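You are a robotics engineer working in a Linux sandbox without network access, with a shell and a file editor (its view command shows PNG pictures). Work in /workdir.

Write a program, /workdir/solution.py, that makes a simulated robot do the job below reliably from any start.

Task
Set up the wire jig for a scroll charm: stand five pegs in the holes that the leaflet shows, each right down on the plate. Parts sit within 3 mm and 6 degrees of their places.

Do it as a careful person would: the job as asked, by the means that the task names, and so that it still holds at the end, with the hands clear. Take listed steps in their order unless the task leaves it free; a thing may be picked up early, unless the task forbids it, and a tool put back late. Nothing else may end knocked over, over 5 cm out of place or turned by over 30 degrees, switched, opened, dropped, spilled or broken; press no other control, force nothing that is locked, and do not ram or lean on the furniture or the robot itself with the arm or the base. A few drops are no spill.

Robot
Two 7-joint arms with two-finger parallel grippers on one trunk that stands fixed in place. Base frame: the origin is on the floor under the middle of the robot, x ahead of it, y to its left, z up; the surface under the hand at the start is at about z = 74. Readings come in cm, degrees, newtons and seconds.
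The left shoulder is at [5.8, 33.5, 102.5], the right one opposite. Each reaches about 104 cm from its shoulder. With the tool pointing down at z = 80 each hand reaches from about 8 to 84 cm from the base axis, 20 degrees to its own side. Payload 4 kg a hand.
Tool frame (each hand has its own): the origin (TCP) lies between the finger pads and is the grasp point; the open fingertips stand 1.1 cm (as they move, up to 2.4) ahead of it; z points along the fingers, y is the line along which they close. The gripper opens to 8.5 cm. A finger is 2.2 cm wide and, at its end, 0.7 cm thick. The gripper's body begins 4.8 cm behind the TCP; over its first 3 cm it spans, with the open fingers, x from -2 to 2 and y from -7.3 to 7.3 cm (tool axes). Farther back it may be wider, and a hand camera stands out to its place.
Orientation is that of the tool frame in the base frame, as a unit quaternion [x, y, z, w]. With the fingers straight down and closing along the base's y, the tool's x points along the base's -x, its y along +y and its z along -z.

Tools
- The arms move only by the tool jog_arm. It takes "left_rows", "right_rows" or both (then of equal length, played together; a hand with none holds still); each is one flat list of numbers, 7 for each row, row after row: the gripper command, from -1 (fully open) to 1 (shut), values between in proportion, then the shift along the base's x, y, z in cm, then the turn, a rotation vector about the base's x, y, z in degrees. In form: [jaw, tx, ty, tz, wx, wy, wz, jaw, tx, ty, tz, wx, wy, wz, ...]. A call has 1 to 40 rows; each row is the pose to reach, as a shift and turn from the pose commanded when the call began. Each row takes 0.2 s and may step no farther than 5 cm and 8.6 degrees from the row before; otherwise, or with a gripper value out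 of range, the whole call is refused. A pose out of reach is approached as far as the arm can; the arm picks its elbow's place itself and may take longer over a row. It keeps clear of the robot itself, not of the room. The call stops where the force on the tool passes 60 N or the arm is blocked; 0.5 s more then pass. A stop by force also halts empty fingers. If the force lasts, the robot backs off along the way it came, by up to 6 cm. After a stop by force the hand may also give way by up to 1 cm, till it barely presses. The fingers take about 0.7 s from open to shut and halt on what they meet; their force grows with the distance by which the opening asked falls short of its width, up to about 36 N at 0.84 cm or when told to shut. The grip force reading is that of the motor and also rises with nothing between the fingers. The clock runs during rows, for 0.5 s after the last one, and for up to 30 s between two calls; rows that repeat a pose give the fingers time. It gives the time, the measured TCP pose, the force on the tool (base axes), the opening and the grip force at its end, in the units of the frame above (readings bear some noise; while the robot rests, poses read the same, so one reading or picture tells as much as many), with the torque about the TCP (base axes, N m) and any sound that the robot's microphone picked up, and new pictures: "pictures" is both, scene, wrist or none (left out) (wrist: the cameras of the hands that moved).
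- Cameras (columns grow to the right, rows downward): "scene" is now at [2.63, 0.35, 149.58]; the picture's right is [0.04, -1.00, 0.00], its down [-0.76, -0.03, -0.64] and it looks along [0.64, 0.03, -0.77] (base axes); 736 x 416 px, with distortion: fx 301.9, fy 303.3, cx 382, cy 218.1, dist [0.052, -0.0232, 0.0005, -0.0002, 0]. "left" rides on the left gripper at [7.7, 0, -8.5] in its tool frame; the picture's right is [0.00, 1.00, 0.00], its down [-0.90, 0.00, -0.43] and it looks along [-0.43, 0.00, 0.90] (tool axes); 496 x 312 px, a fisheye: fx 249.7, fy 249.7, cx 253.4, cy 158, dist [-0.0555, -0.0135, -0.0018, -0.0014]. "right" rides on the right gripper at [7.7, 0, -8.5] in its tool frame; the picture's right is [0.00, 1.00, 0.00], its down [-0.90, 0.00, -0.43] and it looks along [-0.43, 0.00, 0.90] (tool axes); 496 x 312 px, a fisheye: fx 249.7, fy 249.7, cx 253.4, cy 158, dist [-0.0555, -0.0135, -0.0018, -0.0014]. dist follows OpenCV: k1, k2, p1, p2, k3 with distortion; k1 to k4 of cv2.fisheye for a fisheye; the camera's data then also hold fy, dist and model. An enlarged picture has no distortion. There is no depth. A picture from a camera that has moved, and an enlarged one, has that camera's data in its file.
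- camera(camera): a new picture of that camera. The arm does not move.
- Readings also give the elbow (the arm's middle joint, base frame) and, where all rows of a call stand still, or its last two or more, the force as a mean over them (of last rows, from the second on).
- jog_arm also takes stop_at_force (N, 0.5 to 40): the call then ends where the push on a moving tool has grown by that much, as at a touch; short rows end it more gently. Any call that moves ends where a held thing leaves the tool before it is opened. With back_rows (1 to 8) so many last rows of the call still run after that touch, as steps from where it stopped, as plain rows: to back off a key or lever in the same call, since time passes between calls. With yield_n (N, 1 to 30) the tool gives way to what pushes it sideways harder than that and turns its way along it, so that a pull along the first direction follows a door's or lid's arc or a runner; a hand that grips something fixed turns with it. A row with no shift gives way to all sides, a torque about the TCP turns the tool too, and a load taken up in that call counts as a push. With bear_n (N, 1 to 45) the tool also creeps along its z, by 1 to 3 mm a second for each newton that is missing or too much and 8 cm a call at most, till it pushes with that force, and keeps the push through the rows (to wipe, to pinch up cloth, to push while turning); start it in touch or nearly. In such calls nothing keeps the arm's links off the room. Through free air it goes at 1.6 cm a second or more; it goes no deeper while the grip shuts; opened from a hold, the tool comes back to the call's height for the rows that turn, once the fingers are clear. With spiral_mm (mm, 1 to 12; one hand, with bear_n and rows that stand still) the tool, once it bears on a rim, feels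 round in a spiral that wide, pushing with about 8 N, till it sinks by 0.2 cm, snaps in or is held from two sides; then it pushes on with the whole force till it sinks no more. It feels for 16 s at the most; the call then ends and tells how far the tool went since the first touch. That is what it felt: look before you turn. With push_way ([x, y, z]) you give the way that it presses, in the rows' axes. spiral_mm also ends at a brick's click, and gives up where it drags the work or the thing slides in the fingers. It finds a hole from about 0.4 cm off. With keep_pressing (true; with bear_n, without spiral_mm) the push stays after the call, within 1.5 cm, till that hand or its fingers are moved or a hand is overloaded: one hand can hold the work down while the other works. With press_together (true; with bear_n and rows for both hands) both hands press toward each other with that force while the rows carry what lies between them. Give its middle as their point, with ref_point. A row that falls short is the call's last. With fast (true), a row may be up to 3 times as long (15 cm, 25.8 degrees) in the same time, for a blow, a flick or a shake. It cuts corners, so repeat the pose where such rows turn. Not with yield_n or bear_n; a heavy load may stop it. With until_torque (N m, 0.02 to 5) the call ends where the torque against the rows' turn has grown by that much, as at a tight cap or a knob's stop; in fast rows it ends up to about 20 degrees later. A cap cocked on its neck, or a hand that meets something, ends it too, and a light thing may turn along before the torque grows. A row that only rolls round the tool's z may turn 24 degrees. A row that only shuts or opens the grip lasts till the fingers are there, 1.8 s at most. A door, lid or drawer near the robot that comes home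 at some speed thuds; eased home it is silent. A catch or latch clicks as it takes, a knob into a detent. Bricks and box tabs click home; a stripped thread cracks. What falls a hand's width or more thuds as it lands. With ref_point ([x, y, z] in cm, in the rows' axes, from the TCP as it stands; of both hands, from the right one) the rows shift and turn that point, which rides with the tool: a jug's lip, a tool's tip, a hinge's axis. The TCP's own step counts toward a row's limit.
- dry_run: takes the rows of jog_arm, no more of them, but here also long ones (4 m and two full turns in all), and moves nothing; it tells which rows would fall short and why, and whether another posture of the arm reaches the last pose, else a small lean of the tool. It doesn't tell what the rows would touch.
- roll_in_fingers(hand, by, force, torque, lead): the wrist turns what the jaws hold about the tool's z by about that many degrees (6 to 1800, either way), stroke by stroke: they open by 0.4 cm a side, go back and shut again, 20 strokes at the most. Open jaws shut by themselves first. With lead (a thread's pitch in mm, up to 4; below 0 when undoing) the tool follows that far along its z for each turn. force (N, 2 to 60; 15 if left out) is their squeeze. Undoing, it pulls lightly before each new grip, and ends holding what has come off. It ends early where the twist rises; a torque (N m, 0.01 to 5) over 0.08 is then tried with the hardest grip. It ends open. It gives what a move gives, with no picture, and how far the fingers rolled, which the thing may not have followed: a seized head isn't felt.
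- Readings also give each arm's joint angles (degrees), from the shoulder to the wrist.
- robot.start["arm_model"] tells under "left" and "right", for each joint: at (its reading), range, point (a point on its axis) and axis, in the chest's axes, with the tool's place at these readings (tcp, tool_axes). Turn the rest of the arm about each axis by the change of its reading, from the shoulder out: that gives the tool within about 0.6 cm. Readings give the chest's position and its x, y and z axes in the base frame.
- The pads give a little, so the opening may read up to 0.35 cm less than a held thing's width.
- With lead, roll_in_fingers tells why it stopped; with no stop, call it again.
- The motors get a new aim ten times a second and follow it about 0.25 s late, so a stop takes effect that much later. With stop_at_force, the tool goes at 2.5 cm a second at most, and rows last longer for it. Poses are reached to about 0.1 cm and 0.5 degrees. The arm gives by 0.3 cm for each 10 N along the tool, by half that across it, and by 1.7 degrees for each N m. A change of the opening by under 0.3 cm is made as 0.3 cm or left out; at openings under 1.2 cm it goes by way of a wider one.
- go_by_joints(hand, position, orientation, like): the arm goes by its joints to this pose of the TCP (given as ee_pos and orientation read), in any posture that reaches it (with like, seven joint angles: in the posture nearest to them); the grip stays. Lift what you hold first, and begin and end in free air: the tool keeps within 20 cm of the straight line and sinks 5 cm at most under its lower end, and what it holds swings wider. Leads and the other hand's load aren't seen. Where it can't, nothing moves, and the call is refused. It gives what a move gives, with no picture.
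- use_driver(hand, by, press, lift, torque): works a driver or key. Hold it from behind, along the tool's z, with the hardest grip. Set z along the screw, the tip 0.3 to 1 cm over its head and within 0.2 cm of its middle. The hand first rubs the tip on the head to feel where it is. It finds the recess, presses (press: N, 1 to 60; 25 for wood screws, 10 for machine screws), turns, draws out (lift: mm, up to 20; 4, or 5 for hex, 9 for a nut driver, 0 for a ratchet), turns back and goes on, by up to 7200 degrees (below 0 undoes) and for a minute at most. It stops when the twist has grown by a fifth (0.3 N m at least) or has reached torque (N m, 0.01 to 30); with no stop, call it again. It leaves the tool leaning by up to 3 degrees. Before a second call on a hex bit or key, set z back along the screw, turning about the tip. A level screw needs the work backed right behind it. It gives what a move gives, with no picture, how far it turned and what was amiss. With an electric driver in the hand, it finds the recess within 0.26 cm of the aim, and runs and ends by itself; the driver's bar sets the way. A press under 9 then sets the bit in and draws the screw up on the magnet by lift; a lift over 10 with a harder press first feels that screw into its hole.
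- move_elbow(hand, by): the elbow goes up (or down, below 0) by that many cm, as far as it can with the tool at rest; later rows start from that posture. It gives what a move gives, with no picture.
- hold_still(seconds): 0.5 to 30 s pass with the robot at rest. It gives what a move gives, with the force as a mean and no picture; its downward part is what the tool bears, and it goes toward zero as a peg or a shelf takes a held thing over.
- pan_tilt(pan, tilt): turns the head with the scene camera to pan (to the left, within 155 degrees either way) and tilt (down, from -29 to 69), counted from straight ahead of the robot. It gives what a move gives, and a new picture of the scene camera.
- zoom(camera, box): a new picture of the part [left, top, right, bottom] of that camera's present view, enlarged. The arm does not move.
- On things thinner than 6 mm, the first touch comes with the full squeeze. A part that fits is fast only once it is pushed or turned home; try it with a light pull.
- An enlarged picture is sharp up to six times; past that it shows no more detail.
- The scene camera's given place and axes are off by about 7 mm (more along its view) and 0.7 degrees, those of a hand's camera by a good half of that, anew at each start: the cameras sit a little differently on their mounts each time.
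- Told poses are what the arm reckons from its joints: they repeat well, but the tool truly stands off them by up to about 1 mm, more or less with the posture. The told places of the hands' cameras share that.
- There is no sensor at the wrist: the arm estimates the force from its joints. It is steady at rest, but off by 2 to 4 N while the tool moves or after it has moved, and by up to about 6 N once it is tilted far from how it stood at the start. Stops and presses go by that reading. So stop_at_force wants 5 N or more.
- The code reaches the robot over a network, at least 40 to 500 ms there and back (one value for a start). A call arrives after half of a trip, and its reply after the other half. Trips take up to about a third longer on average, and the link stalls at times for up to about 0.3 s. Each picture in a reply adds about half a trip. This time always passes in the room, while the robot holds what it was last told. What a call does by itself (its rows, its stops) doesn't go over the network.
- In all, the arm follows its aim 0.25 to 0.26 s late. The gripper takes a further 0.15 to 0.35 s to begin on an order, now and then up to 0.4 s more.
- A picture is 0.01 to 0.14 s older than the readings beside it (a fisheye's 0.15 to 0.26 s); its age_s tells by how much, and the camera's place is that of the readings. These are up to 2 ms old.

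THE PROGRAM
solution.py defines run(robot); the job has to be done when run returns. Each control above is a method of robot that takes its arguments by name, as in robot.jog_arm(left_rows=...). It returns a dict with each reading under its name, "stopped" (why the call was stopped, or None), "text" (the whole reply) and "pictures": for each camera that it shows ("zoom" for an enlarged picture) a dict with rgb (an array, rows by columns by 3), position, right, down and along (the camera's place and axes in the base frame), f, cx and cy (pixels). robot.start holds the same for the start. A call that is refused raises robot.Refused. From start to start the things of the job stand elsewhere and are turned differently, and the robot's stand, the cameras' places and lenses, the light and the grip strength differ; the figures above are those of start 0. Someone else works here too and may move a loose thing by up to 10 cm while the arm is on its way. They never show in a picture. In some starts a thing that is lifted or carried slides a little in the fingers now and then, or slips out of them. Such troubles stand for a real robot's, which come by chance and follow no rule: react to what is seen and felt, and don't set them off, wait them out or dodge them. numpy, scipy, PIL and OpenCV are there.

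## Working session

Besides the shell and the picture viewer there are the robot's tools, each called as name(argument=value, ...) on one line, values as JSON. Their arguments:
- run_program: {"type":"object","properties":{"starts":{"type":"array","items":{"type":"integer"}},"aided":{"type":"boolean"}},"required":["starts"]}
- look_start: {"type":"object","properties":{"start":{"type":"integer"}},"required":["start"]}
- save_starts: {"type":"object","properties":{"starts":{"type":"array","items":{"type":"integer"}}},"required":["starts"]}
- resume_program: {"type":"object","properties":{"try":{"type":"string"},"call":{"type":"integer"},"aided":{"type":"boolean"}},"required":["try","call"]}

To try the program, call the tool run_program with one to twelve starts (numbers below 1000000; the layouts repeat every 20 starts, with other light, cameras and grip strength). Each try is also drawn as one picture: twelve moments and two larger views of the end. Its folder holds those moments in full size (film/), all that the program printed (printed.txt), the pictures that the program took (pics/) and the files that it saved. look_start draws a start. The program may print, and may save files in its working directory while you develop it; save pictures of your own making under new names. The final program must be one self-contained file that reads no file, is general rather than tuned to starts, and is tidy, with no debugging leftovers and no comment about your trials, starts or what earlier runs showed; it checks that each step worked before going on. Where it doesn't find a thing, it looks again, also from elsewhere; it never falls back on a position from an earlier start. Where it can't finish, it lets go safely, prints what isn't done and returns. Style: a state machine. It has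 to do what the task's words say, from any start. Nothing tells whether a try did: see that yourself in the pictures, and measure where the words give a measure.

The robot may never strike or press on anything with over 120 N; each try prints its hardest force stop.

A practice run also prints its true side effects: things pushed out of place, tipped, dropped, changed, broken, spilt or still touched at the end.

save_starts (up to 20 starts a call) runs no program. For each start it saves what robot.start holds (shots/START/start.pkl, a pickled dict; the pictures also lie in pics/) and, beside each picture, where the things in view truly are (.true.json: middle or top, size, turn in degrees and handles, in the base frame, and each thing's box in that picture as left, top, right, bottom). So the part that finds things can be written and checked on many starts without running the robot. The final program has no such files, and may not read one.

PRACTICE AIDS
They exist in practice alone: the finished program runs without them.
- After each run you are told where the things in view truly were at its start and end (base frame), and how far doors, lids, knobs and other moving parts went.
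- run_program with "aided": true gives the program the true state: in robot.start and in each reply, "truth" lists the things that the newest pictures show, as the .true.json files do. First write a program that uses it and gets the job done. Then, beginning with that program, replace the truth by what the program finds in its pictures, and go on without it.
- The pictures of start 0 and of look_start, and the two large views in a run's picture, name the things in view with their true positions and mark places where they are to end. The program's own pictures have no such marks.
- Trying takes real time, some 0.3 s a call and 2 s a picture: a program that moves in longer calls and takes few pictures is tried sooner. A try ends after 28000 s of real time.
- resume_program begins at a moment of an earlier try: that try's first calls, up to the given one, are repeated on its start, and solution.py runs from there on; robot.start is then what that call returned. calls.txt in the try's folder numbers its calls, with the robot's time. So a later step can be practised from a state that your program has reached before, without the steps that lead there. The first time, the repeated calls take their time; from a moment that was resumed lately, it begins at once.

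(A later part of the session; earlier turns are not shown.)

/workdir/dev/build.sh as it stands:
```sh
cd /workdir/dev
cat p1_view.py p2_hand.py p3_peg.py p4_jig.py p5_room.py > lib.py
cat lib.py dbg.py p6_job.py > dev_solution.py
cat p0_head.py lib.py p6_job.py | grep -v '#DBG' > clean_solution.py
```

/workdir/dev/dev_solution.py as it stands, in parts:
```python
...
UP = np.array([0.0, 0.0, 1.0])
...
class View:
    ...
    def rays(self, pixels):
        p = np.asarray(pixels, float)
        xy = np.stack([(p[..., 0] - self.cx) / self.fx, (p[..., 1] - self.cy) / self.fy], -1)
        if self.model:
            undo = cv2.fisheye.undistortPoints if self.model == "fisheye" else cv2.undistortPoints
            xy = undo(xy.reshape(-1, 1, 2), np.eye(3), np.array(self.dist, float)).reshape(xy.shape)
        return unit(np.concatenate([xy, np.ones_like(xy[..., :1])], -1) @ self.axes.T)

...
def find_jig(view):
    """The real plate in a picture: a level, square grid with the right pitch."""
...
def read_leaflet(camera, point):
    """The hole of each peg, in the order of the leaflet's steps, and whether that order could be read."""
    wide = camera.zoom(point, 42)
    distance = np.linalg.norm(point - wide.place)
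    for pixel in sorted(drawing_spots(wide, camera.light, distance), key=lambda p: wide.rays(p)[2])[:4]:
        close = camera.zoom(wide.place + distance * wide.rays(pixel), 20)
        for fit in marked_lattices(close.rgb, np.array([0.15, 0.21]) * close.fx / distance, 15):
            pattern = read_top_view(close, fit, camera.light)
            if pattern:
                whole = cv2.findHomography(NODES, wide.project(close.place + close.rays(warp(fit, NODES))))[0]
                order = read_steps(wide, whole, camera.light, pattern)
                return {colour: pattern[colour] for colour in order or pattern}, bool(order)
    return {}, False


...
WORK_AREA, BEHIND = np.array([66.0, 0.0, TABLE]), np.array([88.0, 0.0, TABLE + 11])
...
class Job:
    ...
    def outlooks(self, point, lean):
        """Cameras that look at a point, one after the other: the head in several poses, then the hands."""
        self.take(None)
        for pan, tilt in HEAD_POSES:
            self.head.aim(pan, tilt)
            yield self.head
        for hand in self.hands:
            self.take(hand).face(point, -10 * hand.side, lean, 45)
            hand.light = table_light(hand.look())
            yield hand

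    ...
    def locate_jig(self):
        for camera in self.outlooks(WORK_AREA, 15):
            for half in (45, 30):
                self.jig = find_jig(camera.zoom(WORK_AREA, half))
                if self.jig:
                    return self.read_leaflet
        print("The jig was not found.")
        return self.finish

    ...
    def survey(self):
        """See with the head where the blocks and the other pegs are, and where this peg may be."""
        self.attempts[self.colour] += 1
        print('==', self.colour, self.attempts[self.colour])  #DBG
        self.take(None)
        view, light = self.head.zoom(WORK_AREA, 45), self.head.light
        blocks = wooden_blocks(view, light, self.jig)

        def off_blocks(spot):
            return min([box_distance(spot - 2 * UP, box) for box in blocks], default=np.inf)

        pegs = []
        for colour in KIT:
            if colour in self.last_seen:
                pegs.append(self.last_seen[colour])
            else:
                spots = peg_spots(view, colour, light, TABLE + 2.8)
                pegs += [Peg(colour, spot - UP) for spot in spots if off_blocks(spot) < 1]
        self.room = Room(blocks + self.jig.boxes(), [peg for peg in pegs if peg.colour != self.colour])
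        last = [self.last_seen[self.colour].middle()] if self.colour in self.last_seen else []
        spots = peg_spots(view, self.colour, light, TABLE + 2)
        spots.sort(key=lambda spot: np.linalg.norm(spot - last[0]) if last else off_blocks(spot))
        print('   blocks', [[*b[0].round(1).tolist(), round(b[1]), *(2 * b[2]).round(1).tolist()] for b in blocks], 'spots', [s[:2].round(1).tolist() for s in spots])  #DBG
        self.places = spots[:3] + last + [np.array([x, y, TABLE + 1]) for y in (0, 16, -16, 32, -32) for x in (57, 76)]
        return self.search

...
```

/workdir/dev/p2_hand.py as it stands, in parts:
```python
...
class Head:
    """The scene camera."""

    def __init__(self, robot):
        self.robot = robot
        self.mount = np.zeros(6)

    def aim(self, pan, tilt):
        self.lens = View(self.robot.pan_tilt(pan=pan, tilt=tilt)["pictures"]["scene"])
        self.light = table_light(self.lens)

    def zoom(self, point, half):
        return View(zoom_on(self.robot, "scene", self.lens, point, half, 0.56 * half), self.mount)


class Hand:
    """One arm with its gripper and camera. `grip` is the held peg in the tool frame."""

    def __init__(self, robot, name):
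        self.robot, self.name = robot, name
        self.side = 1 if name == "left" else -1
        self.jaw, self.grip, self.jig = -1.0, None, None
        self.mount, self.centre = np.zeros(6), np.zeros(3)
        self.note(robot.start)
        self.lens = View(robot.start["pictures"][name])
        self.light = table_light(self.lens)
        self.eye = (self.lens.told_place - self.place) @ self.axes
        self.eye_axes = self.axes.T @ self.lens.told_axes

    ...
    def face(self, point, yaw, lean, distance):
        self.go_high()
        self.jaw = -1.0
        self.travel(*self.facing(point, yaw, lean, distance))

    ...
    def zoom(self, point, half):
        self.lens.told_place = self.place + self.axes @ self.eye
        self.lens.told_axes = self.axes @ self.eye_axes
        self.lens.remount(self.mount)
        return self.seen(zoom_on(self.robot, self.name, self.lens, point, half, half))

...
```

View /workdir/pics/m.png

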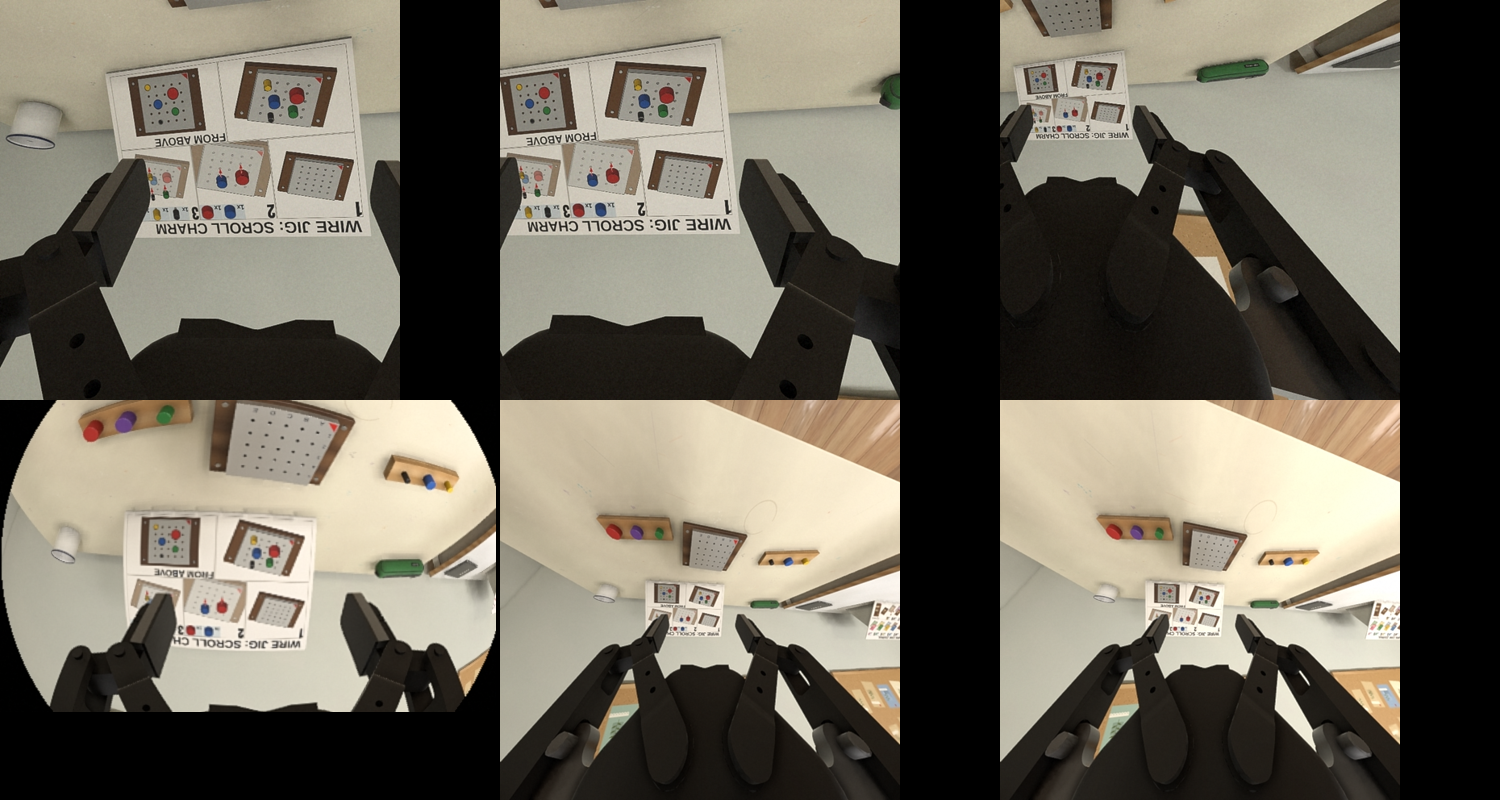

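```bash
cd /workdir/dev; python3 - <<'E'
import re
def sub(f,a,b):
    s=open(f).read(); assert s.count(a)==1,(f,a,s.count(a)); open(f,'w').write(s.replace(a,b))
sub('p2_hand.py','''    """The scene camera."""

''','''    """The scene camera."""

    field = 45  # An overview reaches so many cm to each side.

''')
sub('p2_hand.py','''`grip` is the held peg in the tool frame."""

''','''`grip` is the held peg in the tool frame."""

    field = 22

''')
sub('p4_jig.py','wide = camera.zoom(point, 42)','wide = camera.zoom(point, 0.93 * camera.field)')
sub('p4_jig.py','wide.rays(pixel), 20)','wide.rays(pixel), 0.45 * camera.field)')
sub('p6_job.py','''            for half in (45, 30):
                self.jig = find_jig(camera.zoom(WORK_AREA, half))''','''            for share in (1, 0.66):
                self.jig = find_jig(camera.zoom(WORK_AREA, share * camera.field))''')
sub('p6_job.py','face(point, -10 * hand.side, lean, 45)','face(point + 8 * UP, -10 * hand.side, lean, 42)')
sub('p6_job.py','self.head.zoom(WORK_AREA, 45), self.head.light','self.head.zoom(WORK_AREA, self.head.field), self.head.light')
E
bash build.sh; cat dev_solution.py wall.py > /workdir/solution.py; cat p3_peg.py p5_room.py
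```

```text
# The kit's pegs: diameter in cm and hue in degrees.
KIT = {"red": (3.0, 0), "purple": (2.7, 272), "blue": (2.4, 217), "green": (2.0, 125),
       "yellow": (1.6, 47), "black": (1.3, None)}
BODY, CHAMFER, SEAT = 1.96, 0.1, 0.04
PIN, PIN_RADIUS, TAPER, TIP_RADIUS = 1.06, 0.23, 0.12, 0.11
TABLE_TINT = np.array([1.0, 0.97, 0.85])

# How far, in cm, the rounds of a fit search for edges.
COARSE, FINE = (0.4, 0.3, 0.2, 0.12, 0.08, 0.05, 0.04), (0.15, 0.1, 0.06, 0.04, 0.04)


def hsv_of(rgb, light):
    """Hue, saturation and value in an even light; `light` is the table's colour in the picture."""
    even = np.asarray(rgb, np.float32) * np.float32(TABLE_TINT / light)
    return np.moveaxis(cv2.cvtColor(even.reshape(1, -1, 3), cv2.COLOR_RGB2HSV).reshape(even.shape), -1, 0)


def likeness(rgb, colour, light):
    """0 to 1 for each pixel: how much it looks like the peg of this colour."""
    hue, sat, value = hsv_of(rgb, light)

    def ramp(x, zero, one):
        return np.clip((x - zero) / (one - zero), 0, 1)

    if colour == "black":
        return ramp(value, 0.52, 0.26) * ramp(sat * value, 0.16, 0.1)
    off = np.abs(wrap(hue - KIT[colour][1]))
    if colour == "yellow":
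        return ramp(off, 11, 6) * ramp(sat, 0.42, 0.62)
    wide = {"red": 18, "green": 45}.get(colour, 28)
    return ramp(off, wide, 0.6 * wide) * ramp(sat, 0.2, 0.4) * ramp(sat * value, 0.02, 0.06)


def table_light(view):
    """The colour of the bright, pale surface that fills much of a wide picture."""
    pixels = view.rgb[::3, ::3].reshape(-1, 3).astype(float)
    top = pixels.max(1)
    pale = pixels[(pixels.min(1) > 0.6 * top) & (top > 0.7 * np.percentile(top, 85))]
    return np.maximum(np.median(pale if len(pale) > 50 else pixels, 0), 20)


class Peg:
    """A peg's pose: `foot` is the middle of its body's underside, `axis` points to its top."""

    def __init__(self, colour, foot, axis=UP):
        self.colour, self.radius = colour, 0.498 * KIT[colour][0]
        self.foot, self.axis = np.array(foot, float), unit(axis)
        self.score = self.fill = self.pin = 0.0

    @staticmethod
    def around(colour, middle, axis):
        return Peg(colour, middle - unit(axis) * BODY / 2, axis)

    def at(self, height):
        return self.foot + height * self.axis

    def middle(self):
        return self.at(BODY / 2)

    def tilt(self):
        return np.degrees(np.arccos(np.clip(self.axis[2], -1, 1)))

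    def flipped(self):
        """The peg with the same body and the pin at its other end."""
        return Peg(self.colour, self.at(BODY), -self.axis)

    def mirrored(self, eye):
        """The other pose that has nearly the same outline as seen from here."""
        sight = unit(self.middle() - eye)
        return Peg.around(self.colour, self.middle(), self.axis - 2 * (self.axis @ sight) * sight)

    def into(self, place, axes):
        return Peg(self.colour, (self.foot - place) @ axes, self.axis @ axes)

    def out_of(self, place, axes):
        return Peg(self.colour, place + axes @ self.foot, axes @ self.axis)

    def across(self):
        a = unit(np.cross(self.axis, np.eye(3)[np.abs(self.axis).argmin()]))
        return a, np.cross(self.axis, a)

    def rings(self, rims):
        a, b = self.across()
        t = np.linspace(0, 2 * np.pi, 24, endpoint=False)[:, None]
        return np.concatenate([self.at(height) + radius * (np.cos(t) * a + np.sin(t) * b) for height, radius in rims])

    def span(self, way):
        """The least and the greatest extent of the peg along a direction."""
        along = self.rings([(-PIN, TIP_RADIUS), (0, self.radius), (BODY, self.radius)]) @ way
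        return along.min(), along.max()

    def lowest(self):
        return self.span(UP)[0]

    def outline(self, view):
        """Convex outline of the body in a picture."""
        points = self.rings([(0, self.radius), (BODY - CHAMFER, self.radius), (BODY, self.radius - CHAMFER)])
        return cv2.convexHull(view.project(points).astype(np.float32))

    def edges(self, eye, with_pin):
        """Visible edge points, their directions, and their kind: 1 outline, 0 crease, 2 pin."""
        a, b = self.across()
        r, slope = self.radius, np.degrees(np.arctan2(PIN_RADIUS - TIP_RADIUS, TAPER))
        rims = [(0, r, -90, 0, 56, 1), (BODY - CHAMFER, r, 0, 45, 56, 1), (BODY, r - CHAMFER, 45, 90, 56, 1)]
        walls = [(0.1, BODY - CHAMFER - 0.1, r, 10, 1)]
        if with_pin:
            rims += [(-PIN, TIP_RADIUS, -90, -slope, 14, 2), (TAPER - PIN, PIN_RADIUS, -slope, 0, 14, 2)]
            walls += [(TAPER - PIN, -0.05, PIN_RADIUS, 7, 2)]
        points, ways, kinds = [], [], []
        for height, radius, below, above, count, kind in rims:
            t = np.linspace(0, 2 * np.pi, count, endpoint=False)[:, None]
            out = np.cos(t) * a + np.sin(t) * b
            p = self.at(height) + radius * out
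            sight = unit(eye - p)
            lower, upper = [np.sum((np.cos(e) * out + np.sin(e) * self.axis) * sight, 1) > 0
                            for e in np.radians([below, above])]
            keep = (lower ^ upper) if kind == 2 else (lower | upper)
            points.append(p[keep])
            ways.append(np.cross(self.axis, out)[keep])
            kinds.append(np.where(lower & upper, 0, kind)[keep])
        toward = eye - self.foot
        toward = toward - (toward @ self.axis) * self.axis
        far = np.linalg.norm(toward)
        for low, high, radius, count, kind in walls:
            for side in (-1, 1) if far > 1.5 * r else ():
                c = radius / far
                out = c * toward / far + side * np.sqrt(1 - c * c) * np.cross(self.axis, toward / far)
                points.append(self.at(np.linspace(low, high, count)[:, None]) + radius * out)
                ways.append(np.tile(self.axis, (count, 1)))
                kinds.append(np.full(count, kind))
        points, ways, kinds = map(np.concatenate, (points, ways, kinds))
        line = points[:, None] + unit(eye - points)[:, None] * np.arange(0.05, 4, 0.08)[:, None] - self.foot
        height = line @ self.axis
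        inside = (height > 0) & (height < BODY) & (np.sum(line**2, -1) - height**2 < (r + 0.03)**2)
        keep = ~((kinds == 2) & inside.any(1))
        return points[keep], ways[keep], kinds[keep]


class PegPicture:
    """A view made ready for finding the edges of the peg of one colour."""

    def __init__(self, view, colour, light, fingers):
        self.view, self.fingers = view, fingers
        self.light = light  #DBG
        smooth = cv2.GaussianBlur(view.rgb.astype(np.float32), (0, 0), 1.0)
        self.like = likeness(smooth, colour, light)
        if colour == "black":
            self.blank_fingers()
        self.layers = np.dstack([smooth, self.like])

    def blank_fingers(self):
        """The fingers are dark too: take them out of the likeness."""
        place, axes, gap = self.fingers
        for side in (-1, 1):
            corners = np.array([[x, side * (gap / 2 + y), fingertip(gap) - back] for x in (-1.1, 1.1)
                                for y, back in ((0.05, 0), (0.7, 0), (1.4, 0.6), (3, 4), (0.05, 5))])
            outline = cv2.convexHull(np.float32(self.view.project(place + corners @ axes.T)))
            cv2.fillConvexPoly(self.like, np.clip(outline, -1e4, 1e4).astype(np.int32), 0)

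    def hidden(self, points):
        """Whether the line of sight to each point passes through a finger or close by it."""
        place, axes, gap = self.fingers
        line = points[:, None] + unit(points - self.view.place)[:, None] * np.arange(-14, 2, 0.1)[:, None]
        x, y, z = np.moveaxis((line - place) @ axes, -1, 0)
        return ((np.abs(x) < 1.15) & (np.abs(np.abs(y) - gap / 2 - 0.37) < 0.43) & (z < fingertip(gap) + 0.05)).any(1)

    def stencil(self, peg, shrink):
        """Weights that set the inside of the peg's outline against a band round it, and their corner pixel."""
        outline, cm = peg.outline(self.view)[:, 0] / shrink, self.view.scale(peg.foot) / shrink
        corner = np.floor(outline.min(0) - 0.3 * cm - 1).astype(int)
        inside = np.zeros(np.ceil(outline.max(0) + 0.3 * cm + 2 - corner).astype(int)[::-1], np.uint8)
        cv2.fillConvexPoly(inside, np.round((outline - corner) * 16).astype(np.int32), 1, shift=4)
        away = cv2.distanceTransform(1 - inside, cv2.DIST_L2, 3) / cm
        band = (away > 0.05) & (away < 0.3)
        return np.float32(inside / inside.sum() - 0.5 * band / max(band.sum(), 1)), corner

    def filled(self, peg):
        """How much more the inside of the peg's outline has its colour than a band round it."""
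        if np.linalg.norm(peg.foot - self.view.place) < 6 or not self.view.holds(self.view.project(peg.middle())):
            return 0.0
        weights, corner = self.stencil(peg, 2)
        return float(np.sum(weights * sample(self.like, 2 * (corner + np.indices(weights.shape[::-1]).T))))

    def best_place(self, peg):
        """The peg moved across the line of sight to where its outline best covers its colour."""
        weights, corner = self.stencil(peg, 4)
        cover = cv2.filter2D(cv2.blur(self.like, (3, 3))[::4, ::4], -1, weights, anchor=(0, 0),
                             borderType=cv2.BORDER_CONSTANT)
        _, fill, _, best = cv2.minMaxLoc(cover)
        ray = self.view.rays(self.view.project(peg.middle()) + 4 * (best - corner))
        peg = Peg.around(peg.colour, self.view.place + ray * np.linalg.norm(peg.middle() - self.view.place), peg.axis)
        peg.fill = fill
        return peg

    def match(self, peg, with_pin, reach):
        """Edge points of the model, their normals, and the edges found within `reach` cm."""
        points, ways, kinds = peg.edges(self.view.place, with_pin)
        pixels = self.view.project(points)
        keep = self.view.holds(pixels, 4) & ~self.hidden(points)
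        points, ways, kinds, pixels = points[keep], ways[keep], kinds[keep], pixels[keep]
        if len(points) < 8:
            return None
        along = unit(self.view.project(points + 0.01 * ways) - pixels + 1e-9)
        normals = along[:, ::-1] * [1, -1]
        outward = np.sum(normals * (pixels - self.view.project(peg.middle())), 1)
        normals *= np.where(outward < 0, -1, 1)[:, None]
        span = max(int(reach * self.view.scale(peg.foot)), 2)
        deep = max(int(0.16 * self.view.scale(peg.foot)), 4)
        steps = np.arange(-span - deep, span + 4)
        lines = pixels[:, None] + normals[:, None] * steps[:, None]
        profile = sum(sample(self.layers, lines + k * along[:, None]) for k in (-1.5, 0, 1.5)) / 3
        inner = sliding_window_view(profile[:, :-6, 3], deep - 2, axis=1).min(2)
        profile, steps = profile[:, deep - 3:], steps[deep - 3:]
        outer = profile[:, 6:, 3]
        change = np.linalg.norm(profile[:, 4:-2, :3] - profile[:, 2:-4, :3], axis=2)
        contrast = change / (profile[:, 3:-3, :3].mean(2) + 25)
        rim = (kinds == 1)[:, None]
        gain = np.where(rim, 0.3 + 0.7 * inner * (1 - 0.6 * outer), 1.0)
        gain = np.where((kinds == 0)[:, None], 0.2 + 0.8 * np.maximum(inner, outer), gain)
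        worth = np.sqrt(np.minimum(contrast, 0.3)) * gain * np.exp(-0.5 * (steps[3:-3] / span)**2)
        worth[:, 1:-1] *= (change[:, 1:-1] >= change[:, :-2]) & (change[:, 1:-1] >= change[:, 2:])
        best = worth[:, 1:-1].argmax(1) + 1
        line = np.arange(len(best))
        left, mid, right = (change[line, best + k] for k in (-1, 0, 1))
        offset = steps[3:-3][best] + np.clip(0.5 * (left - right) / np.minimum(left - 2 * mid + right, -1e-6), -1, 1)
        weight = np.clip((contrast[line, best] - 0.04) / 0.16, 0, 1) * gain[line, best] * (worth[line, best] > 0)
        return points, normals, pixels, offset, weight * np.where(kinds == 0, 0.6, 1.0), kinds


def fit_peg(start, picture, with_pin, give, reaches):
    """Fit a peg to its edges. `give` is the doubt about the start: cm along x, y, z, and degrees."""
    peg, view = Peg(start.colour, start.foot, start.axis), picture.view
    firm = 1 / np.array([*give[:3], *np.radians([give[3]] * 2)])
    for reach in reaches:
        found = picture.match(peg, with_pin, reach)
        if found is None:
            return peg
        points, normals, pixels, misses, weights, kinds = found
        a, b = peg.across()
        leaned = np.cross(start.axis, peg.axis)
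        drift = np.array([*(peg.middle() - start.middle()), leaned @ a, leaned @ b])
        moves = [*np.eye(3), np.cross(a, points - peg.middle()), np.cross(b, points - peg.middle())]
        rows = np.stack([np.sum((view.project(points + 1e-3 * m) - pixels) * normals, 1) / 1e-3 for m in moves], 1)
        slack, step = max(0.25 * reach * view.scale(peg.foot), 0.6), np.zeros(5)
        for widen in (3, 2, 1, 1, 1):
            trust = weights / (1 + ((misses - rows @ step) / (widen * slack))**2) / (3 * slack)**2
            step = np.linalg.solve(rows.T @ (rows * trust[:, None]) + np.diag(firm**2),
                                   rows.T @ (misses * trust) - firm**2 * drift)
        peg = Peg.around(peg.colour, peg.middle() + step[:3], peg.axis + np.cross(step[3] * a + step[4] * b, peg.axis))
    support, on_pin = weights * np.exp(-0.5 * ((misses - rows @ step) / (1.5 * slack))**2), kinds == 2
    peg.score = support[~on_pin].sum() / max((~on_pin).sum(), 40)
    peg.pin = (support[on_pin] - 0.2).sum() / max(on_pin.sum(), 16)
    peg.fill = picture.filled(peg)
    return peg


def blobs(mask):
    """Middle and area of each connected part of a mask."""
    count, _, stats, middles = cv2.connectedComponentsWithStats(mask.astype(np.uint8))
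    return [(middles[i], stats[i, cv2.CC_STAT_AREA]) for i in range(1, count)]


def peg_spots(view, colour, light, level):
    """Places at this height where the picture has a patch of the peg's colour and size."""
    like = likeness(cv2.GaussianBlur(view.rgb.astype(np.float32), (0, 0), 0.8), colour, light)
    h, w = like.shape
    width = KIT[colour][0]
    scale = view.fx / np.linalg.norm(view.on_level([w / 2, h / 2], level) - view.place)
    mask = cv2.morphologyEx((like > 0.5).astype(np.uint8), cv2.MORPH_OPEN, disc(0.16 * width * scale))
    spots = []
    for middle, area in blobs(mask):
        spot = view.on_level(middle, level)
        pixels = view.fx / np.linalg.norm(spot - view.place) if view.model == "fisheye" else view.scale(spot)
        share = area / pixels**2 / (0.8 * width * BODY + 0.45 * width**2)
        if 0.3 < share < 1.9 and 30 < spot[0] < 90 and abs(spot[1]) < 60:
            spots.append(spot)
    return spots


def pin_evidence(peg):
    """The pin of an upright peg may be in a hole, so it need not show."""
    return max(peg.pin, 0.03) if peg.tilt() < 8 else peg.pin


def merit(peg):
    """How well a fit explains its pictures."""
    return peg.score * peg.fill + 0.25 * pin_evidence(peg)


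def credible(peg):
    return peg.score > 0.22 and peg.fill > 0.4


def either_way(pegs, pictures):
    """A fit to each picture, with the pin at the end where the pictures together show it."""
    ways = [[fit_peg(start, picture, True, (0.3, 0.3, 0.3, 4), FINE) for start, picture in zip(starts, pictures)]
            for starts in (pegs, [peg.flipped() for peg in pegs])]
    for one, other in zip(*ways):
        one.score = other.score = max(one.score, other.score)
    return max(ways, key=lambda fits: sum(map(pin_evidence, fits)))


def identify(colour, middle, picture):
    """The best fit of a peg that stands, leans or lies somewhere near this middle."""
    axes = [turn([0, 0, heading]) @ turn([0, tilt, 0]) @ UP
            for tilt, step in ((0, 360), (22, 60), (43, 30), (66, 24), (90, 15))
            for heading in range(0, 180 if tilt == 90 else 360, step)]
    upright, *others = [picture.best_place(Peg.around(colour, middle, axis)) for axis in axes]

    def fitted(starts):
        return [fit_peg(start, picture, False, (1.5, 1.5, 1.5, 15), COARSE) for start in starts]

    fits = sorted(fitted(sorted(others, key=lambda peg: peg.fill)[-9:]), key=merit)[-4:]
    fits += fitted([upright, upright.flipped()] + [fit.mirrored(picture.view.place) for fit in fits[-2:]])
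    return max((either_way([fit], [picture])[0] for fit in fits), key=merit)


def combine(pictures, guesses):
    """The peg where the last picture shows it; the earlier ones help to tell its attitude and its distance."""
    tries = [either_way([fit_peg(picture.best_place(guess), picture, False, (1.5, 1.5, 1.5, 8), COARSE)
                         for picture in pictures], pictures) for guess in guesses]
    fits = max(tries, key=lambda fits: sum(map(merit, fits)))
    last, firmness, pull = fits[-1], np.zeros((3, 3)), np.zeros(3)
    for picture, fit in zip(pictures, fits):
        ray, off = fit.middle() - picture.view.place, fit.middle() - last.middle()
        if np.linalg.norm(off) < 1.3:
            weight = (np.eye(3) - 0.9 * np.outer(unit(ray), unit(ray))) / (ray @ ray)
            firmness, pull = firmness + weight, pull + weight @ off
    middle = last.middle() + unit(ray) * (unit(ray) @ np.linalg.solve(firmness, pull))
    peg = Peg.around(last.colour, middle, sum(fit.axis for fit in fits if fit.axis @ last.axis > 0.97))
    peg.score, peg.fill, peg.pin = last.score, last.fill, last.pin
    return peg


def wrong_end(peg, picture):
    """Whether the picture clearly shows the pin at the peg's other end."""
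    return fit_peg(peg.flipped(), picture, True, (0.3, 0.3, 0.3, 4), FINE).pin > max(peg.pin, 0) + 0.12


def seated(colour, hole, picture):
    """Whether the picture shows the peg standing in this hole, down on the plate."""
    starts = [Peg(colour, hole + height * UP) for height in (SEAT, 0.35, 0.7, PIN)]
    peg = max((fit_peg(start, picture, False, (0.03, 0.03, 0.5, 1.5), FINE) for start in starts), key=merit)
    off = peg.foot - hole
    print(f'   seated? {colour}', off, f'tilt {peg.tilt():.1f} score {peg.score:.2f} fill {peg.fill:.2f}')  #DBG
    return (credible(peg) and np.linalg.norm(off[:2]) < 0.15 and abs(off[2]) < 0.2 and peg.tilt() < 4
            and not wrong_end(peg, picture))


def wooden_blocks(view, light, jig):
    """The blocks that hold the pegs, as boxes: middle, heading, half sizes and top."""
    step, top = 0.25, TABLE + 1.8
    x, y = np.meshgrid(np.arange(49, 88, step), np.arange(-55, 55, step))
    wood = box_distance(np.dstack([x, y, 0 * x]), jig.boxes()[1]) > 0.4
    for z in (TABLE, top):
        hue, sat, value = hsv_of(sample(view.rgb, view.project(np.dstack([x, y, z + 0 * x]))), light)
        wood &= (np.abs(hue - 31) < 11) & (sat > 0.36) & (value > 0.45)
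    wood = cv2.morphologyEx(wood.astype(np.uint8), cv2.MORPH_OPEN, disc(1))
    count, labels = cv2.connectedComponents(cv2.morphologyEx(wood, cv2.MORPH_CLOSE, disc(6)))
    boxes = []
    for i in range(1, count):
        middle, size, heading = cv2.minAreaRect(np.stack([x[labels == i], y[labels == i]], 1).astype(np.float32))
        if min(size) > 3.5:
            boxes.append((np.array(middle), heading, (np.array(size) + step) / 2, top))
    return boxes


def box_distance(points, box, padding=0.0):
    middle, heading, half, top = box
    local = np.abs((points[..., :2] - middle) @ turn([0, 0, heading])[:2, :2]) - half - padding
    return outside(np.concatenate([local, points[..., 2:] - top], -1))


def outside(excess):
    """Signed distance to a solid, from how far a point lies beyond each of its faces."""
    return np.linalg.norm(np.maximum(excess, 0), axis=-1) + np.minimum(excess.max(-1), 0)


class Room:
    """What is on the table: boxes (the jig and the blocks) and pegs."""

    def __init__(self, boxes, pegs):
        self.boxes, self.pegs = boxes, pegs

    def without(self, peg):
        return Room(self.boxes, [other for other in self.pegs if other is not peg])

    def clearance(self, points, overlap=0.0):
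        """The least distance of the points from anything, with things taken as narrower by `overlap`."""
        padding = 0.12 - overlap
        gaps = [points[:, 2] - TABLE] + [box_distance(points, box, padding) for box in self.boxes]
        for peg in self.pegs:
            off = points - peg.middle()
            aside = np.linalg.norm(np.cross(off, peg.axis), axis=1) - peg.radius - padding
            gaps.append(outside(np.stack([aside, np.abs(off @ peg.axis) - BODY / 2], 1)))
        return float(np.min(gaps))


LEAN = 25.0  # The lean of the tool at which it best holds an upright peg.
LEAN_RANGE, SETTING_RANGE = (-60, 37), (12, 38)
SPARE_GAP = 1.6


def upright_lean(grip):
    """The lean of the tool at which the peg with this pose in the tool frame is upright."""
    return float(np.degrees(np.arctan2(-grip.axis[0], -grip.axis[2])))


def finger_room(grip):
    """How far the fingertips stay above the underside of a peg that they hold across."""
    corners = np.array([[x, 0, fingertip(2 * grip.radius)] for x in (-1.1, 1.1)])
    return float(((corners - grip.foot) @ grip.axis).min())


def can_set(grip):
    """Whether a peg held like this can go straight into the jig."""
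    return (abs(grip.axis[1]) < 0.2 and SETTING_RANGE[0] <= upright_lean(grip) <= SETTING_RANGE[1]
            and finger_room(grip) > -0.4)


class Grasp:
    """A way to take a peg: `spare` is the play of the open fingers, `aside` shifts them along their width."""

    def __init__(self, peg, yaw, lean, spare=SPARE_GAP, aside=0.0):
        self.attitude, self.axes = (yaw, lean), tool_axes(yaw, lean)
        self.spare, self.aside, self.sideways = spare, aside, turn([0, 0, yaw])[:, 0]
        grip = peg.into(np.zeros(3), self.axes)
        self.endwise = abs(grip.axis[1]) > 0.7
        self.width = float(np.ptp(peg.span(self.axes[:, 1]))) if self.endwise else 2 * peg.radius
        self.direct = not self.endwise and SETTING_RANGE[0] + 2 <= upright_lean(grip) <= SETTING_RANGE[1] - 2

    def centre(self, peg):
        """The point of the peg that comes to lie midway between the fingers."""
        point, closing = peg.at((BODY - PIN) / 2), self.axes[:, 1]
        return point + closing * (np.mean(peg.span(closing)) - point @ closing) if self.endwise else peg.middle()

    def path(self, peg, room, overlap=0.0, margin=0.15):
        """Where the TCP comes down and where it then slides to, for the deepest hold that there is room for.

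        The slide may end up to `overlap` inside a neighbour, which the fingers then touch. None without room."""
        tip = fingertip(self.width)
        place = self.centre(peg) - self.axes @ [0, 0, tip - 1] + self.aside * self.sideways
        if self.direct:
            wanted = 0.33 if peg.tilt() < 60 else 0.0
            place = place + peg.axis * max(wanted - finger_room(peg.into(place, self.axes)), 0)
        points = hand_points(round(self.width, 1), self.spare) @ self.axes.T
        heights, least = ([-PIN, BODY], 2) if self.endwise else (np.arange(0.05, BODY - CHAMFER, 0.1), 4)
        line = peg.at(np.array(heights)[:, None])
        while True:
            local = (line - place) @ self.axes
            if np.sum((np.abs(local[:, 0]) < 1.0) & (local[:, 2] < tip - 0.2)) < least:
                return None
            lack = margin - room.clearance(points + place, overlap)
            if lack <= 0:
                break
            place = place + max(lack, 0.04) * UP
        for entry in (place + shift * self.sideways for shift in (0, 0.5, -0.5, 1, -1, 1.5, -1.5)):
            if room.clearance(points + entry) > margin - 0.01:
                return entry, place
        return None


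def grasps(peg):
    """Ways to take a peg, the most comfortable first."""
    top = heading_of(peg.axis)
    if peg.tilt() < 8:
        ways = [(yaw, lean) for lean in (LEAN, 16, 0) for yaw in sorted(range(-90, 91, 15), key=abs)]
    elif peg.tilt() > 170:
        ways = [(yaw, lean) for lean in (-55, 35, -30, 0) for yaw in range(-180, 180, 30)]
    else:
        ways = [(top, lean - peg.tilt()) for lean in (LEAN, 30, 35, 18)]
        ways += [(top + 180, lean + peg.tilt()) for lean in (LEAN, 15)]
        ways += [(top + side, lean) for lean in (0, 15, -15, 30, -30, -45, -58) for side in (0, 180)]
    groups = [[way for way in ways if LEAN_RANGE[0] <= way[1] <= LEAN_RANGE[1]]]
    if abs(peg.tilt() - 90) < 12:
        groups += [[(top + side + skew, lean) for lean in (0, 20, -20, 35, -40) for side in (90, -90) for skew in skews]
                   for skews in ((0,), (12, -12), (25, -25))]
    fits = [(SPARE_GAP, 0)] + [(0.7, aside) for aside in (0, 0.3, -0.3, 0.6, -0.6, 0.9, -0.9, 1.3, -1.3)]
    return [Grasp(peg, *way, *fit) for group in groups for fit in fits for way in group]


def resting_poses(grip, width, side, room):
    """Tool poses that lay a held peg gently on bare table, first those from which it can be taken directly."""
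    points = hand_points(round(width, 1), SPARE_GAP)

    def lowest(axes):
        return min(grip.out_of(np.zeros(3), axes).lowest(), (points @ axes[2]).min() - 0.1)

    def roughness(lean):
        """How far the peg falls when let go, and whether it is too steep to come to lie on its side."""
        axes = tool_axes(0, lean)
        steep = abs(np.arcsin(grip.axis @ axes[2])) - 0.5 * np.arctan2(BODY / 2, grip.radius)
        return grip.middle() @ axes[2] - lowest(axes) + 10 * max(steep, 0) + 0.002 * abs(lean)

    lean = min(range(LEAN_RANGE[0], LEAN_RANGE[1] + 1), key=roughness)
    spots = [np.array([x, y * side, TABLE]) for y in (6, 14, 22, 0, 30, 38) for x in (58.5, 56, 63, 68)]
    spots = [spot for spot in spots if min(box_distance(spot, box) for box in room.boxes) > 3.5]
    for top in side * np.array([140, 115, 165, 90, 45, 0, -45, -90]):
        axes = tool_axes(top - heading_of(tool_axes(0, lean) @ grip.axis), lean)
        for spot in spots:
            place = spot - [*(axes @ grip.middle())[:2], lowest(axes)]
            lying = Peg(grip.colour, spot + grip.radius * UP, turn([0, 0, top]) @ [1, 0, 0])
            if room.clearance(points @ axes.T + place) > 0.05 and Grasp(lying, top, -55).path(lying, room):
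                yield place, axes
```

run_program(starts=[13,14,15], aided=true)

```text
start 13: the program ran to its end; ended at 1226 s after 602 calls; force stops 0; side effects: none; picture: runs/022_start13/film.png
truly, at the start (base frame, cm): red jig peg middle [61.3, -32.6, 76.3], turned -83.0 degrees; blue jig peg middle [60.7, 23.7, 76.3], turned -80.0 degrees; green jig peg middle [59.9, -20.6, 76.3], turned -83.0 degrees; yellow jig peg middle [59.6, 29.6, 76.3], turned -80.0 degrees; black jig peg middle [61.8, 17.8, 76.3], turned -80.0 degrees; purple jig peg middle [60.6, -26.6, 76.3], turned -83.0 degrees; peg block middle [60.6, -26.6, 74.9], turned -83.0 degrees; peg block middle [60.7, 23.7, 74.9], turned -80.0 degrees
truly, at the end (base frame, cm): red jig peg middle [67.8, 2.1, 76.9], turned -134.0 degrees; blue jig peg middle [70.0, -2.2, 76.9], turned -77.0 degrees; green jig peg middle [72.2, 2.2, 76.9], turned -111.0 degrees; yellow jig peg middle [65.6, -4.4, 76.9], turned -64.0 degrees; black jig peg middle [74.4, -2.2, 76.9], turned 27.0 degrees; purple jig peg middle [60.6, -26.6, 76.3], turned -83.0 degrees; peg block middle [60.6, -26.6, 74.9], turned -83.0 degrees; peg block middle [60.6, 23.7, 74.9], turned -80.0 degrees
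A call was refused: row 1 steps farther than a row can; nothing moved
All five pegs stand in their holes.

start 14: the program ran to its end; ended at 1363 s after 662 calls; force stops 0; side effects: jig peg yellow on the floor; picture: runs/022_start14/film.png
truly, at the start (base frame, cm): red jig peg middle [62.8, -31.0, 76.3], turned -111.0 degrees; blue jig peg middle [58.8, 22.7, 76.3], turned -122.0 degrees; green jig peg middle [67.1, -19.8, 76.3], turned -111.0 degrees; yellow jig peg middle [62.0, 27.8, 76.3], turned -122.0 degrees; black jig peg middle [55.6, 17.6, 76.3], turned -122.0 degrees; peg block middle [58.8, 22.7, 74.9], turned -122.0 degrees; purple jig peg middle [65.0, -25.4, 76.3], turned -111.0 degrees; peg block middle [65.0, -25.4, 74.9], turned -111.0 degrees; leaflet middle [90.0, 5.9, 87.3], turned -92.0 degrees
truly, at the end (base frame, cm): red jig peg middle [67.8, 2.2, 76.9], turned -116.0 degrees; blue jig peg middle [70.0, -2.2, 76.9], turned -119.0 degrees; green jig peg middle [72.2, 2.2, 76.9], turned -115.0 degrees; black jig peg middle [74.4, -2.2, 76.9], turned 136.0 degrees; peg block middle [58.8, 22.8, 74.9], turned -122.0 degrees; purple jig peg middle [65.0, -25.4, 76.3], turned -111.0 degrees; peg block middle [65.0, -25.4, 74.9], turned -111.0 degrees
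A call was refused: row 1 steps farther than a row can; nothing moved
The yellow peg is not to be seen.
The yellow peg is not to be seen.
The yellow peg is not to be seen.
Not done. Pegs that do not stand in the jig: yellow

start 15: the program ran to its end; ended at 1094 s after 617 calls; force stops 0; side effects: jig peg yellow on the floor; picture: runs/022_start15/film.png
truly, at the start (base frame, cm): red jig peg middle [67.0, -27.6, 76.3], turned -82.0 degrees; blue jig peg middle [67.2, 28.7, 76.3], turned -78.0 degrees; green jig peg middle [65.3, -15.7, 76.3], turned -82.0 degrees; yellow jig peg middle [65.9, 34.5, 76.3], turned -78.0 degrees; black jig peg middle [68.4, 22.8, 76.3], turned -78.0 degrees; purple jig peg middle [66.1, -21.6, 76.3], turned -82.0 degrees; peg block middle [66.1, -21.6, 74.9], turned -82.0 degrees; peg block middle [67.2, 28.7, 74.9], turned -78.0 degrees
truly, at the end (base frame, cm): red jig peg middle [67.8, 2.2, 76.9], turned -81.0 degrees; blue jig peg middle [70.0, -2.2, 76.9], turned 180.0 degrees; green jig peg middle [72.2, 2.1, 76.9], turned -44.0 degrees; yellow jig peg middle [-17.7, -111.3, 0.8], turned -88.0 degrees; black jig peg middle [74.4, -2.2, 76.9], turned -78.0 degrees; peg block middle [67.1, 28.6, 74.9], turned -78.0 degrees; purple jig peg middle [66.3, -21.5, 76.3], turned -81.0 degrees; peg block middle [66.3, -21.5, 74.9], turned -81.0 degrees
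A call was refused: row 1 steps farther than a row can; nothing moved
The yellow peg is not to be seen.
The yellow peg is not to be seen.
The yellow peg is not to be seen.
The yellow peg is not to be seen.
The yellow peg is not to be seen.
Not done. Pegs that do not stand in the jig: yellow
```

```bash
cd /workdir/dev; for s in 14 15; do echo "--- $s"; grep -n -A28 "== yellow 1" /workdir/runs/022_start$s/log.txt | cut -c1-200 | head -48; done; grep -h -E "TEST|MAKE|REPLAN|BACK" /workdir/runs/022_start1[345]/log.txt | cut -c1-120
```

```text
--- 14
133:[294|570] == yellow 1
134-[296|577]    blocks [[64.9, -25.5, 69, 18.2, 5.2], [58.7, 22.7, 58, 18.1, 5.2]] spots [[62.6, 28.1], [86.8, 14.3]]
135-[299|581]    #47 seen yellow [61.94 28.12 75.93] tilt 0 hd -62 s 0.61 f 0.96 p -0.07 | err [-0.06  0.22  0.08] tilt 0
136-[302|586]    #48 seen yellow [61.95 28.12 75.91] tilt 0 hd -139 s 0.58 f 0.98 p 0.00 | err [-0.05  0.21  0.06] tilt 0
137-[303|586]    grasp left yaw 0 lean 25 direct True endwise False spare 1.6 0 [61.37 28.11 78.86] 0.0
138-[306|591]    #49 seen yellow [61.96 28.14 75.81] tilt 1 hd -156 s 0.64 f 0.97 p -0.11 | err [-0.04  0.24 -0.04] tilt 0
139-[309|599]    closed 1.59 1.59
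140-[312|603]    #50 held yellow [61.97 28.18 80.19] tilt 1 hd -146 s 0.56 f 0.73 p 0.10 | hand [0.73 0.01 3.  ] lean 24.3 gap 1.59 | err [-0.03  0.28 -0.06] tilt 0
141-[313|603]    dry left yaw -0 lean -60 [ 71.38 -10.43  77.56]  row 2, 3 (row 2: joint 4 at its end (1 is at the shoulder); short by 20.6 cm and 43.0 degrees; no clear posture reaches the last pose 
142-[319|621]    TEST WALL [68.91 10.2  74.  ] [66.92 10.21 77.56]
143-[320|623]    LOST [69.88 10.27 76.7 ]
144-[321|625] == yellow 2
145-[326|641]    blocks [[64.9, -25.5, 69, 18.2, 5.2], [58.7, 22.7, 58, 18.1, 5.2]] spots [[70.4, 10.1], [86.8, 14.3]]
146-[329|647]    #51 seen yellow [72.45 10.74 74.8 ] tilt 90 hd -179 s 0.59 f 0.96 p -0.00 | err [ 0.    0.33 -0.  ] tilt 90
147-[332|652]    #52 seen yellow [72.57 10.66 74.84] tilt 90 hd -179 s 0.56 f 0.95 p 0.21 | err [0.12 0.25 0.04] tilt 90
148-[333|652]    dry left yaw 271 lean -40 [72.13  9.78 76.66]  row 6, 7 (row 6: joint 4 at its end (1 is at the shoulder); short by 3.3 cm and 29.0 degrees; no clear posture reaches the last pose fro
149-[334|652]    grasp left yaw 91 lean -40 direct False endwise True spare 1.6 0 [72.1  11.51 76.82] 0.0
150-[339|666]    #53 seen yellow [72.27 10.43 75.04] tilt 90 hd -179 s 0.55 f 0.94 p 0.40 | err [-0.18  0.03  0.24] tilt 90
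151-[342|673]    closed 3.04 3.03
152-[345|677]    multi-start: score 0.59 moved [-0.02  0.02 -0.28]
153-[345|677]    #54 held yellow [72.2  10.4  81.27] tilt 87 hd -180 s 0.59 f 0.91 p 0.34 | hand [-0.67 -0.44  2.04] lean -25.2 gap 3.04 | err [-0.25 -0.1   0.1 ] tilt 90
154-[346|677]    lay down [58.48  5.15 76.83] 48.627654763386175 -0.0
155-[350|691] == yellow 3
156-[352|696]    blocks [[64.9, -25.5, 69, 18.2, 5.2], [58.7, 22.7, 58, 18.1, 5.2]] spots [[57.8, 5.6], [86.8, 14.3]]
157-[356|702]    #55 seen yellow [59.54  5.44 74.71] tilt 90 hd 138 s 0.48 f 0.94 p 0.18 | err [ 0.11  0.25 -0.09] tilt 90
158-[358|707]    #56 seen yellow [59.42  5.52 74.77] tilt 90 hd 138 s 0.45 f 0.93 p 0.18 | err [-0.02  0.32 -0.03] tilt 90
159-[359|707]    grasp left yaw 138 lean -60 direct True endwise False spare 1.6 0 [57.48  7.26 76.29] 0.0
160-[364|722]    #57 seen yellow [59.39  5.2  74.98] tilt 90 hd 138 s 0.46 f 0.94 p 0.35 | err [-0.04 -0.    0.18] tilt 90
161-[367|729]    closed 1.59 1.59
--
259:[628|1285] == yellow 10
260-[630|1290]    blocks [[64.9, -25.5, 69, 18.2, 5.2], [58.7, 22.7, 58, 18.1, 5.2]] spots [[86.8, 14.3]]
261-[633|1296]    #95 seen yellow [89.81 10.66 72.84] tilt 12 hd 120 s 0.49 f 0.93 p -0.05 | err [  7.97 -58.26  72.48] tilt 90
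262-[635|1300]    #96 seen yellow [90.34 14.61 73.08] tilt 11 hd 160 s 0.63 f 0.97 p 0.02 | err [  8.46 -54.37  72.72] tilt 90
263-[644|1316]    #97 seen yellow [91.86  9.7  73.13] tilt 18 hd 125 s 0.48 f 0.92 p -0.11 | err [  9.98 -59.18  72.76] tilt 90
264-[646|1320]    #98 seen yellow [90.4  14.96 73.16] tilt 13 hd -164 s 0.61 f 0.96 p 0.00 | err [  8.51 -54.06  72.8 ] tilt 90
265-[661|1358] The yellow peg is not to be seen.
266-[662|1363] Not done. Pegs that do not stand in the jig: yellow
--- 15
111:[286|497] == yellow 1
112-[288|502]    blocks [[66.3, -21.5, 9, 5.2, 18.2], [67.2, 28.8, 12, 5.1, 18.2]] spots [[66.6, 35.1]]
113-[291|505]    #42 seen yellow [65.79 34.51 76.03] tilt 1 hd -52 s 0.70 f 0.97 p -0.07 | err [-0.11  0.    0.18] tilt 0
114-[294|509]    #43 seen yellow [65.86 34.43 75.94] tilt 0 hd -61 s 0.63 f 0.98 p 0.00 | err [-0.04 -0.07  0.09] tilt 0
115-[295|509]    grasp left yaw 0 lean 25 direct True endwise False spare 1.6 0 [65.29 34.42 78.89] 0.0
116-[298|513]    #44 seen yellow [65.88 34.42 75.91] tilt 0 hd -82 s 0.69 f 0.97 p -0.11 | err [-0.02 -0.08  0.06] tilt 0
117-[301|519]    closed 1.61 1.59
118-[304|522]    #45 held yellow [65.91 34.34 80.33] tilt 0 hd -132 s 0.62 f 0.75 p 0.32 | hand [0.75 0.   2.94] lean 25.1 gap 1.61 | err [ 0.01 -0.06 -0.02] tilt 0
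119-[305|522]    dry left yaw 282 lean -60 [65.62 20.23 78.14]  row 6, 7 (row 6: joint 6 at its end (1 is at the shoulder); short by 0.6 cm and 22.0 degrees; no clear posture reaches the last pose fro
120-[306|522]    dry left yaw 12 lean -60 [70.25 19.29 78.14]  row 2, 3 (row 2: joint 4 at its end (1 is at the shoulder); short by 7.3 cm and 39.0 degrees; no clear posture reaches the last pose from
121-[307|522]    dry left yaw 9 lean -60 [ 70.08 -30.99  78.14]  row 2, 3 (row 2: joint 4 at its end (1 is at the shoulder); short by 36.7 cm and 48.0 degrees; no clear posture reaches the last pose f
122-[312|535]    TEST WALL [ 63.29 -24.82  74.  ] [ 63.   -22.9   78.84]
123-[313|537]    LOST [ 63.4  -25.74  78.08]
124-[314|538] == yellow 2
125-[318|550]    blocks [[66.4, -21.5, 9, 5.2, 18.2], [67.2, 28.8, 12, 5.2, 18.2]] spots []
126-[344|603] The yellow peg is not to be seen.
127-[344|603] == yellow 4
128-[346|607]    blocks [[66.4, -21.5, 9, 5.2, 18.2], [67.2, 28.8, 12, 5.1, 18.2]] spots []
129-[369|651] The yellow peg is not to be seen.
130-[369|651] == yellow 6
131-[371|655]    blocks [[66.4, -21.5, 9, 5.2, 18.2], [67.2, 28.8, 12, 5.1, 18.2]] spots []
132-[375|660]    dry left yaw -5 lean -5 [75.21  0.11 86.44]  row 2, 3 (row 2: joint 4 at its end (1 is at the shoulder); short by 7.8 cm and 0.0 degrees; no clear posture reaches the last pose from h
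133-[381|666]    dry left yaw -5 lean -5 [75.21 16.11 86.44]  row 2, 3 (row 2: joint 4 at its end (1 is at the shoulder); short by 1.9 cm and 0.0 degrees; no clear posture reaches the last pose from h
134-[388|678]    dry right yaw 5 lean -5 [ 75.19 -16.    86.53] : row 2, 3 (row 2: joint 4 at its end (1 is at the shoulder); short by 1.9 cm and 0.0 degrees; no clear posture reaches the last pose fr
135-[399|697]    posture left [ -63.    55.7 -106.3  100.9   53.1   97.   114.7]
136-[404|703]    dry right yaw 5 lean -5 [ 75.19 -32.    86.53] : row 2, 3 (row 2: joint 7 at its end (1 is at the shoulder); short by 0.6 cm and 0.0 degrees; another posture of the arm reaches the la
137-[406|706] The yellow peg is not to be seen.
138-[406|706] == yellow 8
139-[408|710]    blocks [[66.4, -21.5, 9, 5.2, 18.2], [67.2, 28.8, 12, 5.1, 18.2]] spots []
--
141:[431|755] == yellow 10
142-[433|760]    blocks [[66.4, -21.5, 9, 5.2, 18.2], [67.2, 28.8, 12, 5.2, 18.2]] spots []
143-[456|804] The yellow peg is not to be seen.
144-[456|804] == black 1
145-[458|808]    blocks [[66.4, -21.5, 9, 5.2, 18.2], [67.2, 28.8, 12, 5.1, 18.2]] spots [[69.2, 23.2]]
146-[461|812]    #46 seen black [68.46 22.69 75.84] tilt 0 hd -102 s 0.71 f 0.90 p -0.11 | err [ 0.06 -0.11 -0.01] tilt 0
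147-[464|815]    #47 seen black [68.43 22.72 75.89] tilt 0 hd -122 s 0.54 f 0.67 p 0.00 | err [ 0.03 -0.08  0.04] tilt 0
148-[465|815]    grasp left yaw 0 lean 25 direct True endwise False spare 1.6 0 [67.84 22.71 78.84] 0.0
149-[468|819]    #48 seen black [68.44 22.67 75.86] tilt 0 hd -119 s 0.74 f 0.94 p -0.12 | err [ 0.04 -0.13  0.01] tilt 0
150-[471|825]    closed 1.28 1.29
151-[474|828]    #49 held black [68.41 22.65 80.27] tilt 0 hd -166 s 0.76 f 0.96 p 0.24 | hand [0.8  0.   2.94] lean 24.7 gap 1.28 | err [ 0.01 -0.15  0.02] tilt 0
152-[480|844]    TEST WALL [66.67 38.64 74.  ] [64.74 38.22 78.13]
153-[481|845]    LOST [67.61 38.87 77.34]
154-[482|847] == black 2
155-[486|862]    posture left [ -63.9   53.3 -103.8  100.8   51.4   94.6  117.2]
156-[488|865]    blocks [[66.4, -21.5, 9, 5.2, 18.2], [67.2, 28.8, 12, 5.1, 18.2]] spots [[69.9, 39.3]]
157-[491|869]    #50 seen black [72.02 40.01 74.64] tilt 90 hd -169 s 0.58 f 0.90 p 0.28 | err [-0.02 -0.07 -0.06] tilt 90
158-[494|872]    #51 seen black [72.07 40.03 74.65] tilt 90 hd -169 s 0.51 f 0.89 p 0.13 | err [ 0.03 -0.05 -0.05] tilt 90
[8|18]    TEST outlook left
[16|36]    TEST outlook left
[260|519]    TEST WALL [63.9  23.67 74.  ] [63.56 25.52 78.16]
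[282|559]    REPLAN
[284|563]    MAKE tight
[358|713]    TEST WALL [61.79 -4.78 74.  ] [61.78 -2.83 78.7 ]
[419|828]    TEST WALL [ 62.   -36.56  74.  ] [ 60.08 -36.8   78.09]
[433|856]    MAKE ROOM yellow
[8|19]    TEST outlook left
[16|37]    TEST outlook left
[172|331]    TEST WALL [62.73 31.66 74.  ] [61.11 32.68 78.09]
[193|367]    REPLAN
[319|621]    TEST WALL [68.91 10.2  74.  ] [66.92 10.21 77.56]
[409|813]    TEST WALL [ 60.66 -34.75  74.  ] [ 58.87 -34.07  78.1 ]
[423|842]    MAKE ROOM yellow
[9|24]    TEST outlook left
[17|39]    TEST outlook left
[23|49]    TEST outlook right
[177|291]    TEST WALL [ 64.7  -11.53  74.  ] [ 62.85 -11.81  78.1 ]
[191|316]    MAKE ROOM blue
[312|535]    TEST WALL [ 63.29 -24.82  74.  ] [ 63.   -22.9   78.84]
[480|844]    TEST WALL [66.67 38.64 74.  ] [64.74 38.22 78.13]
[505|897]    BACK OFF
```

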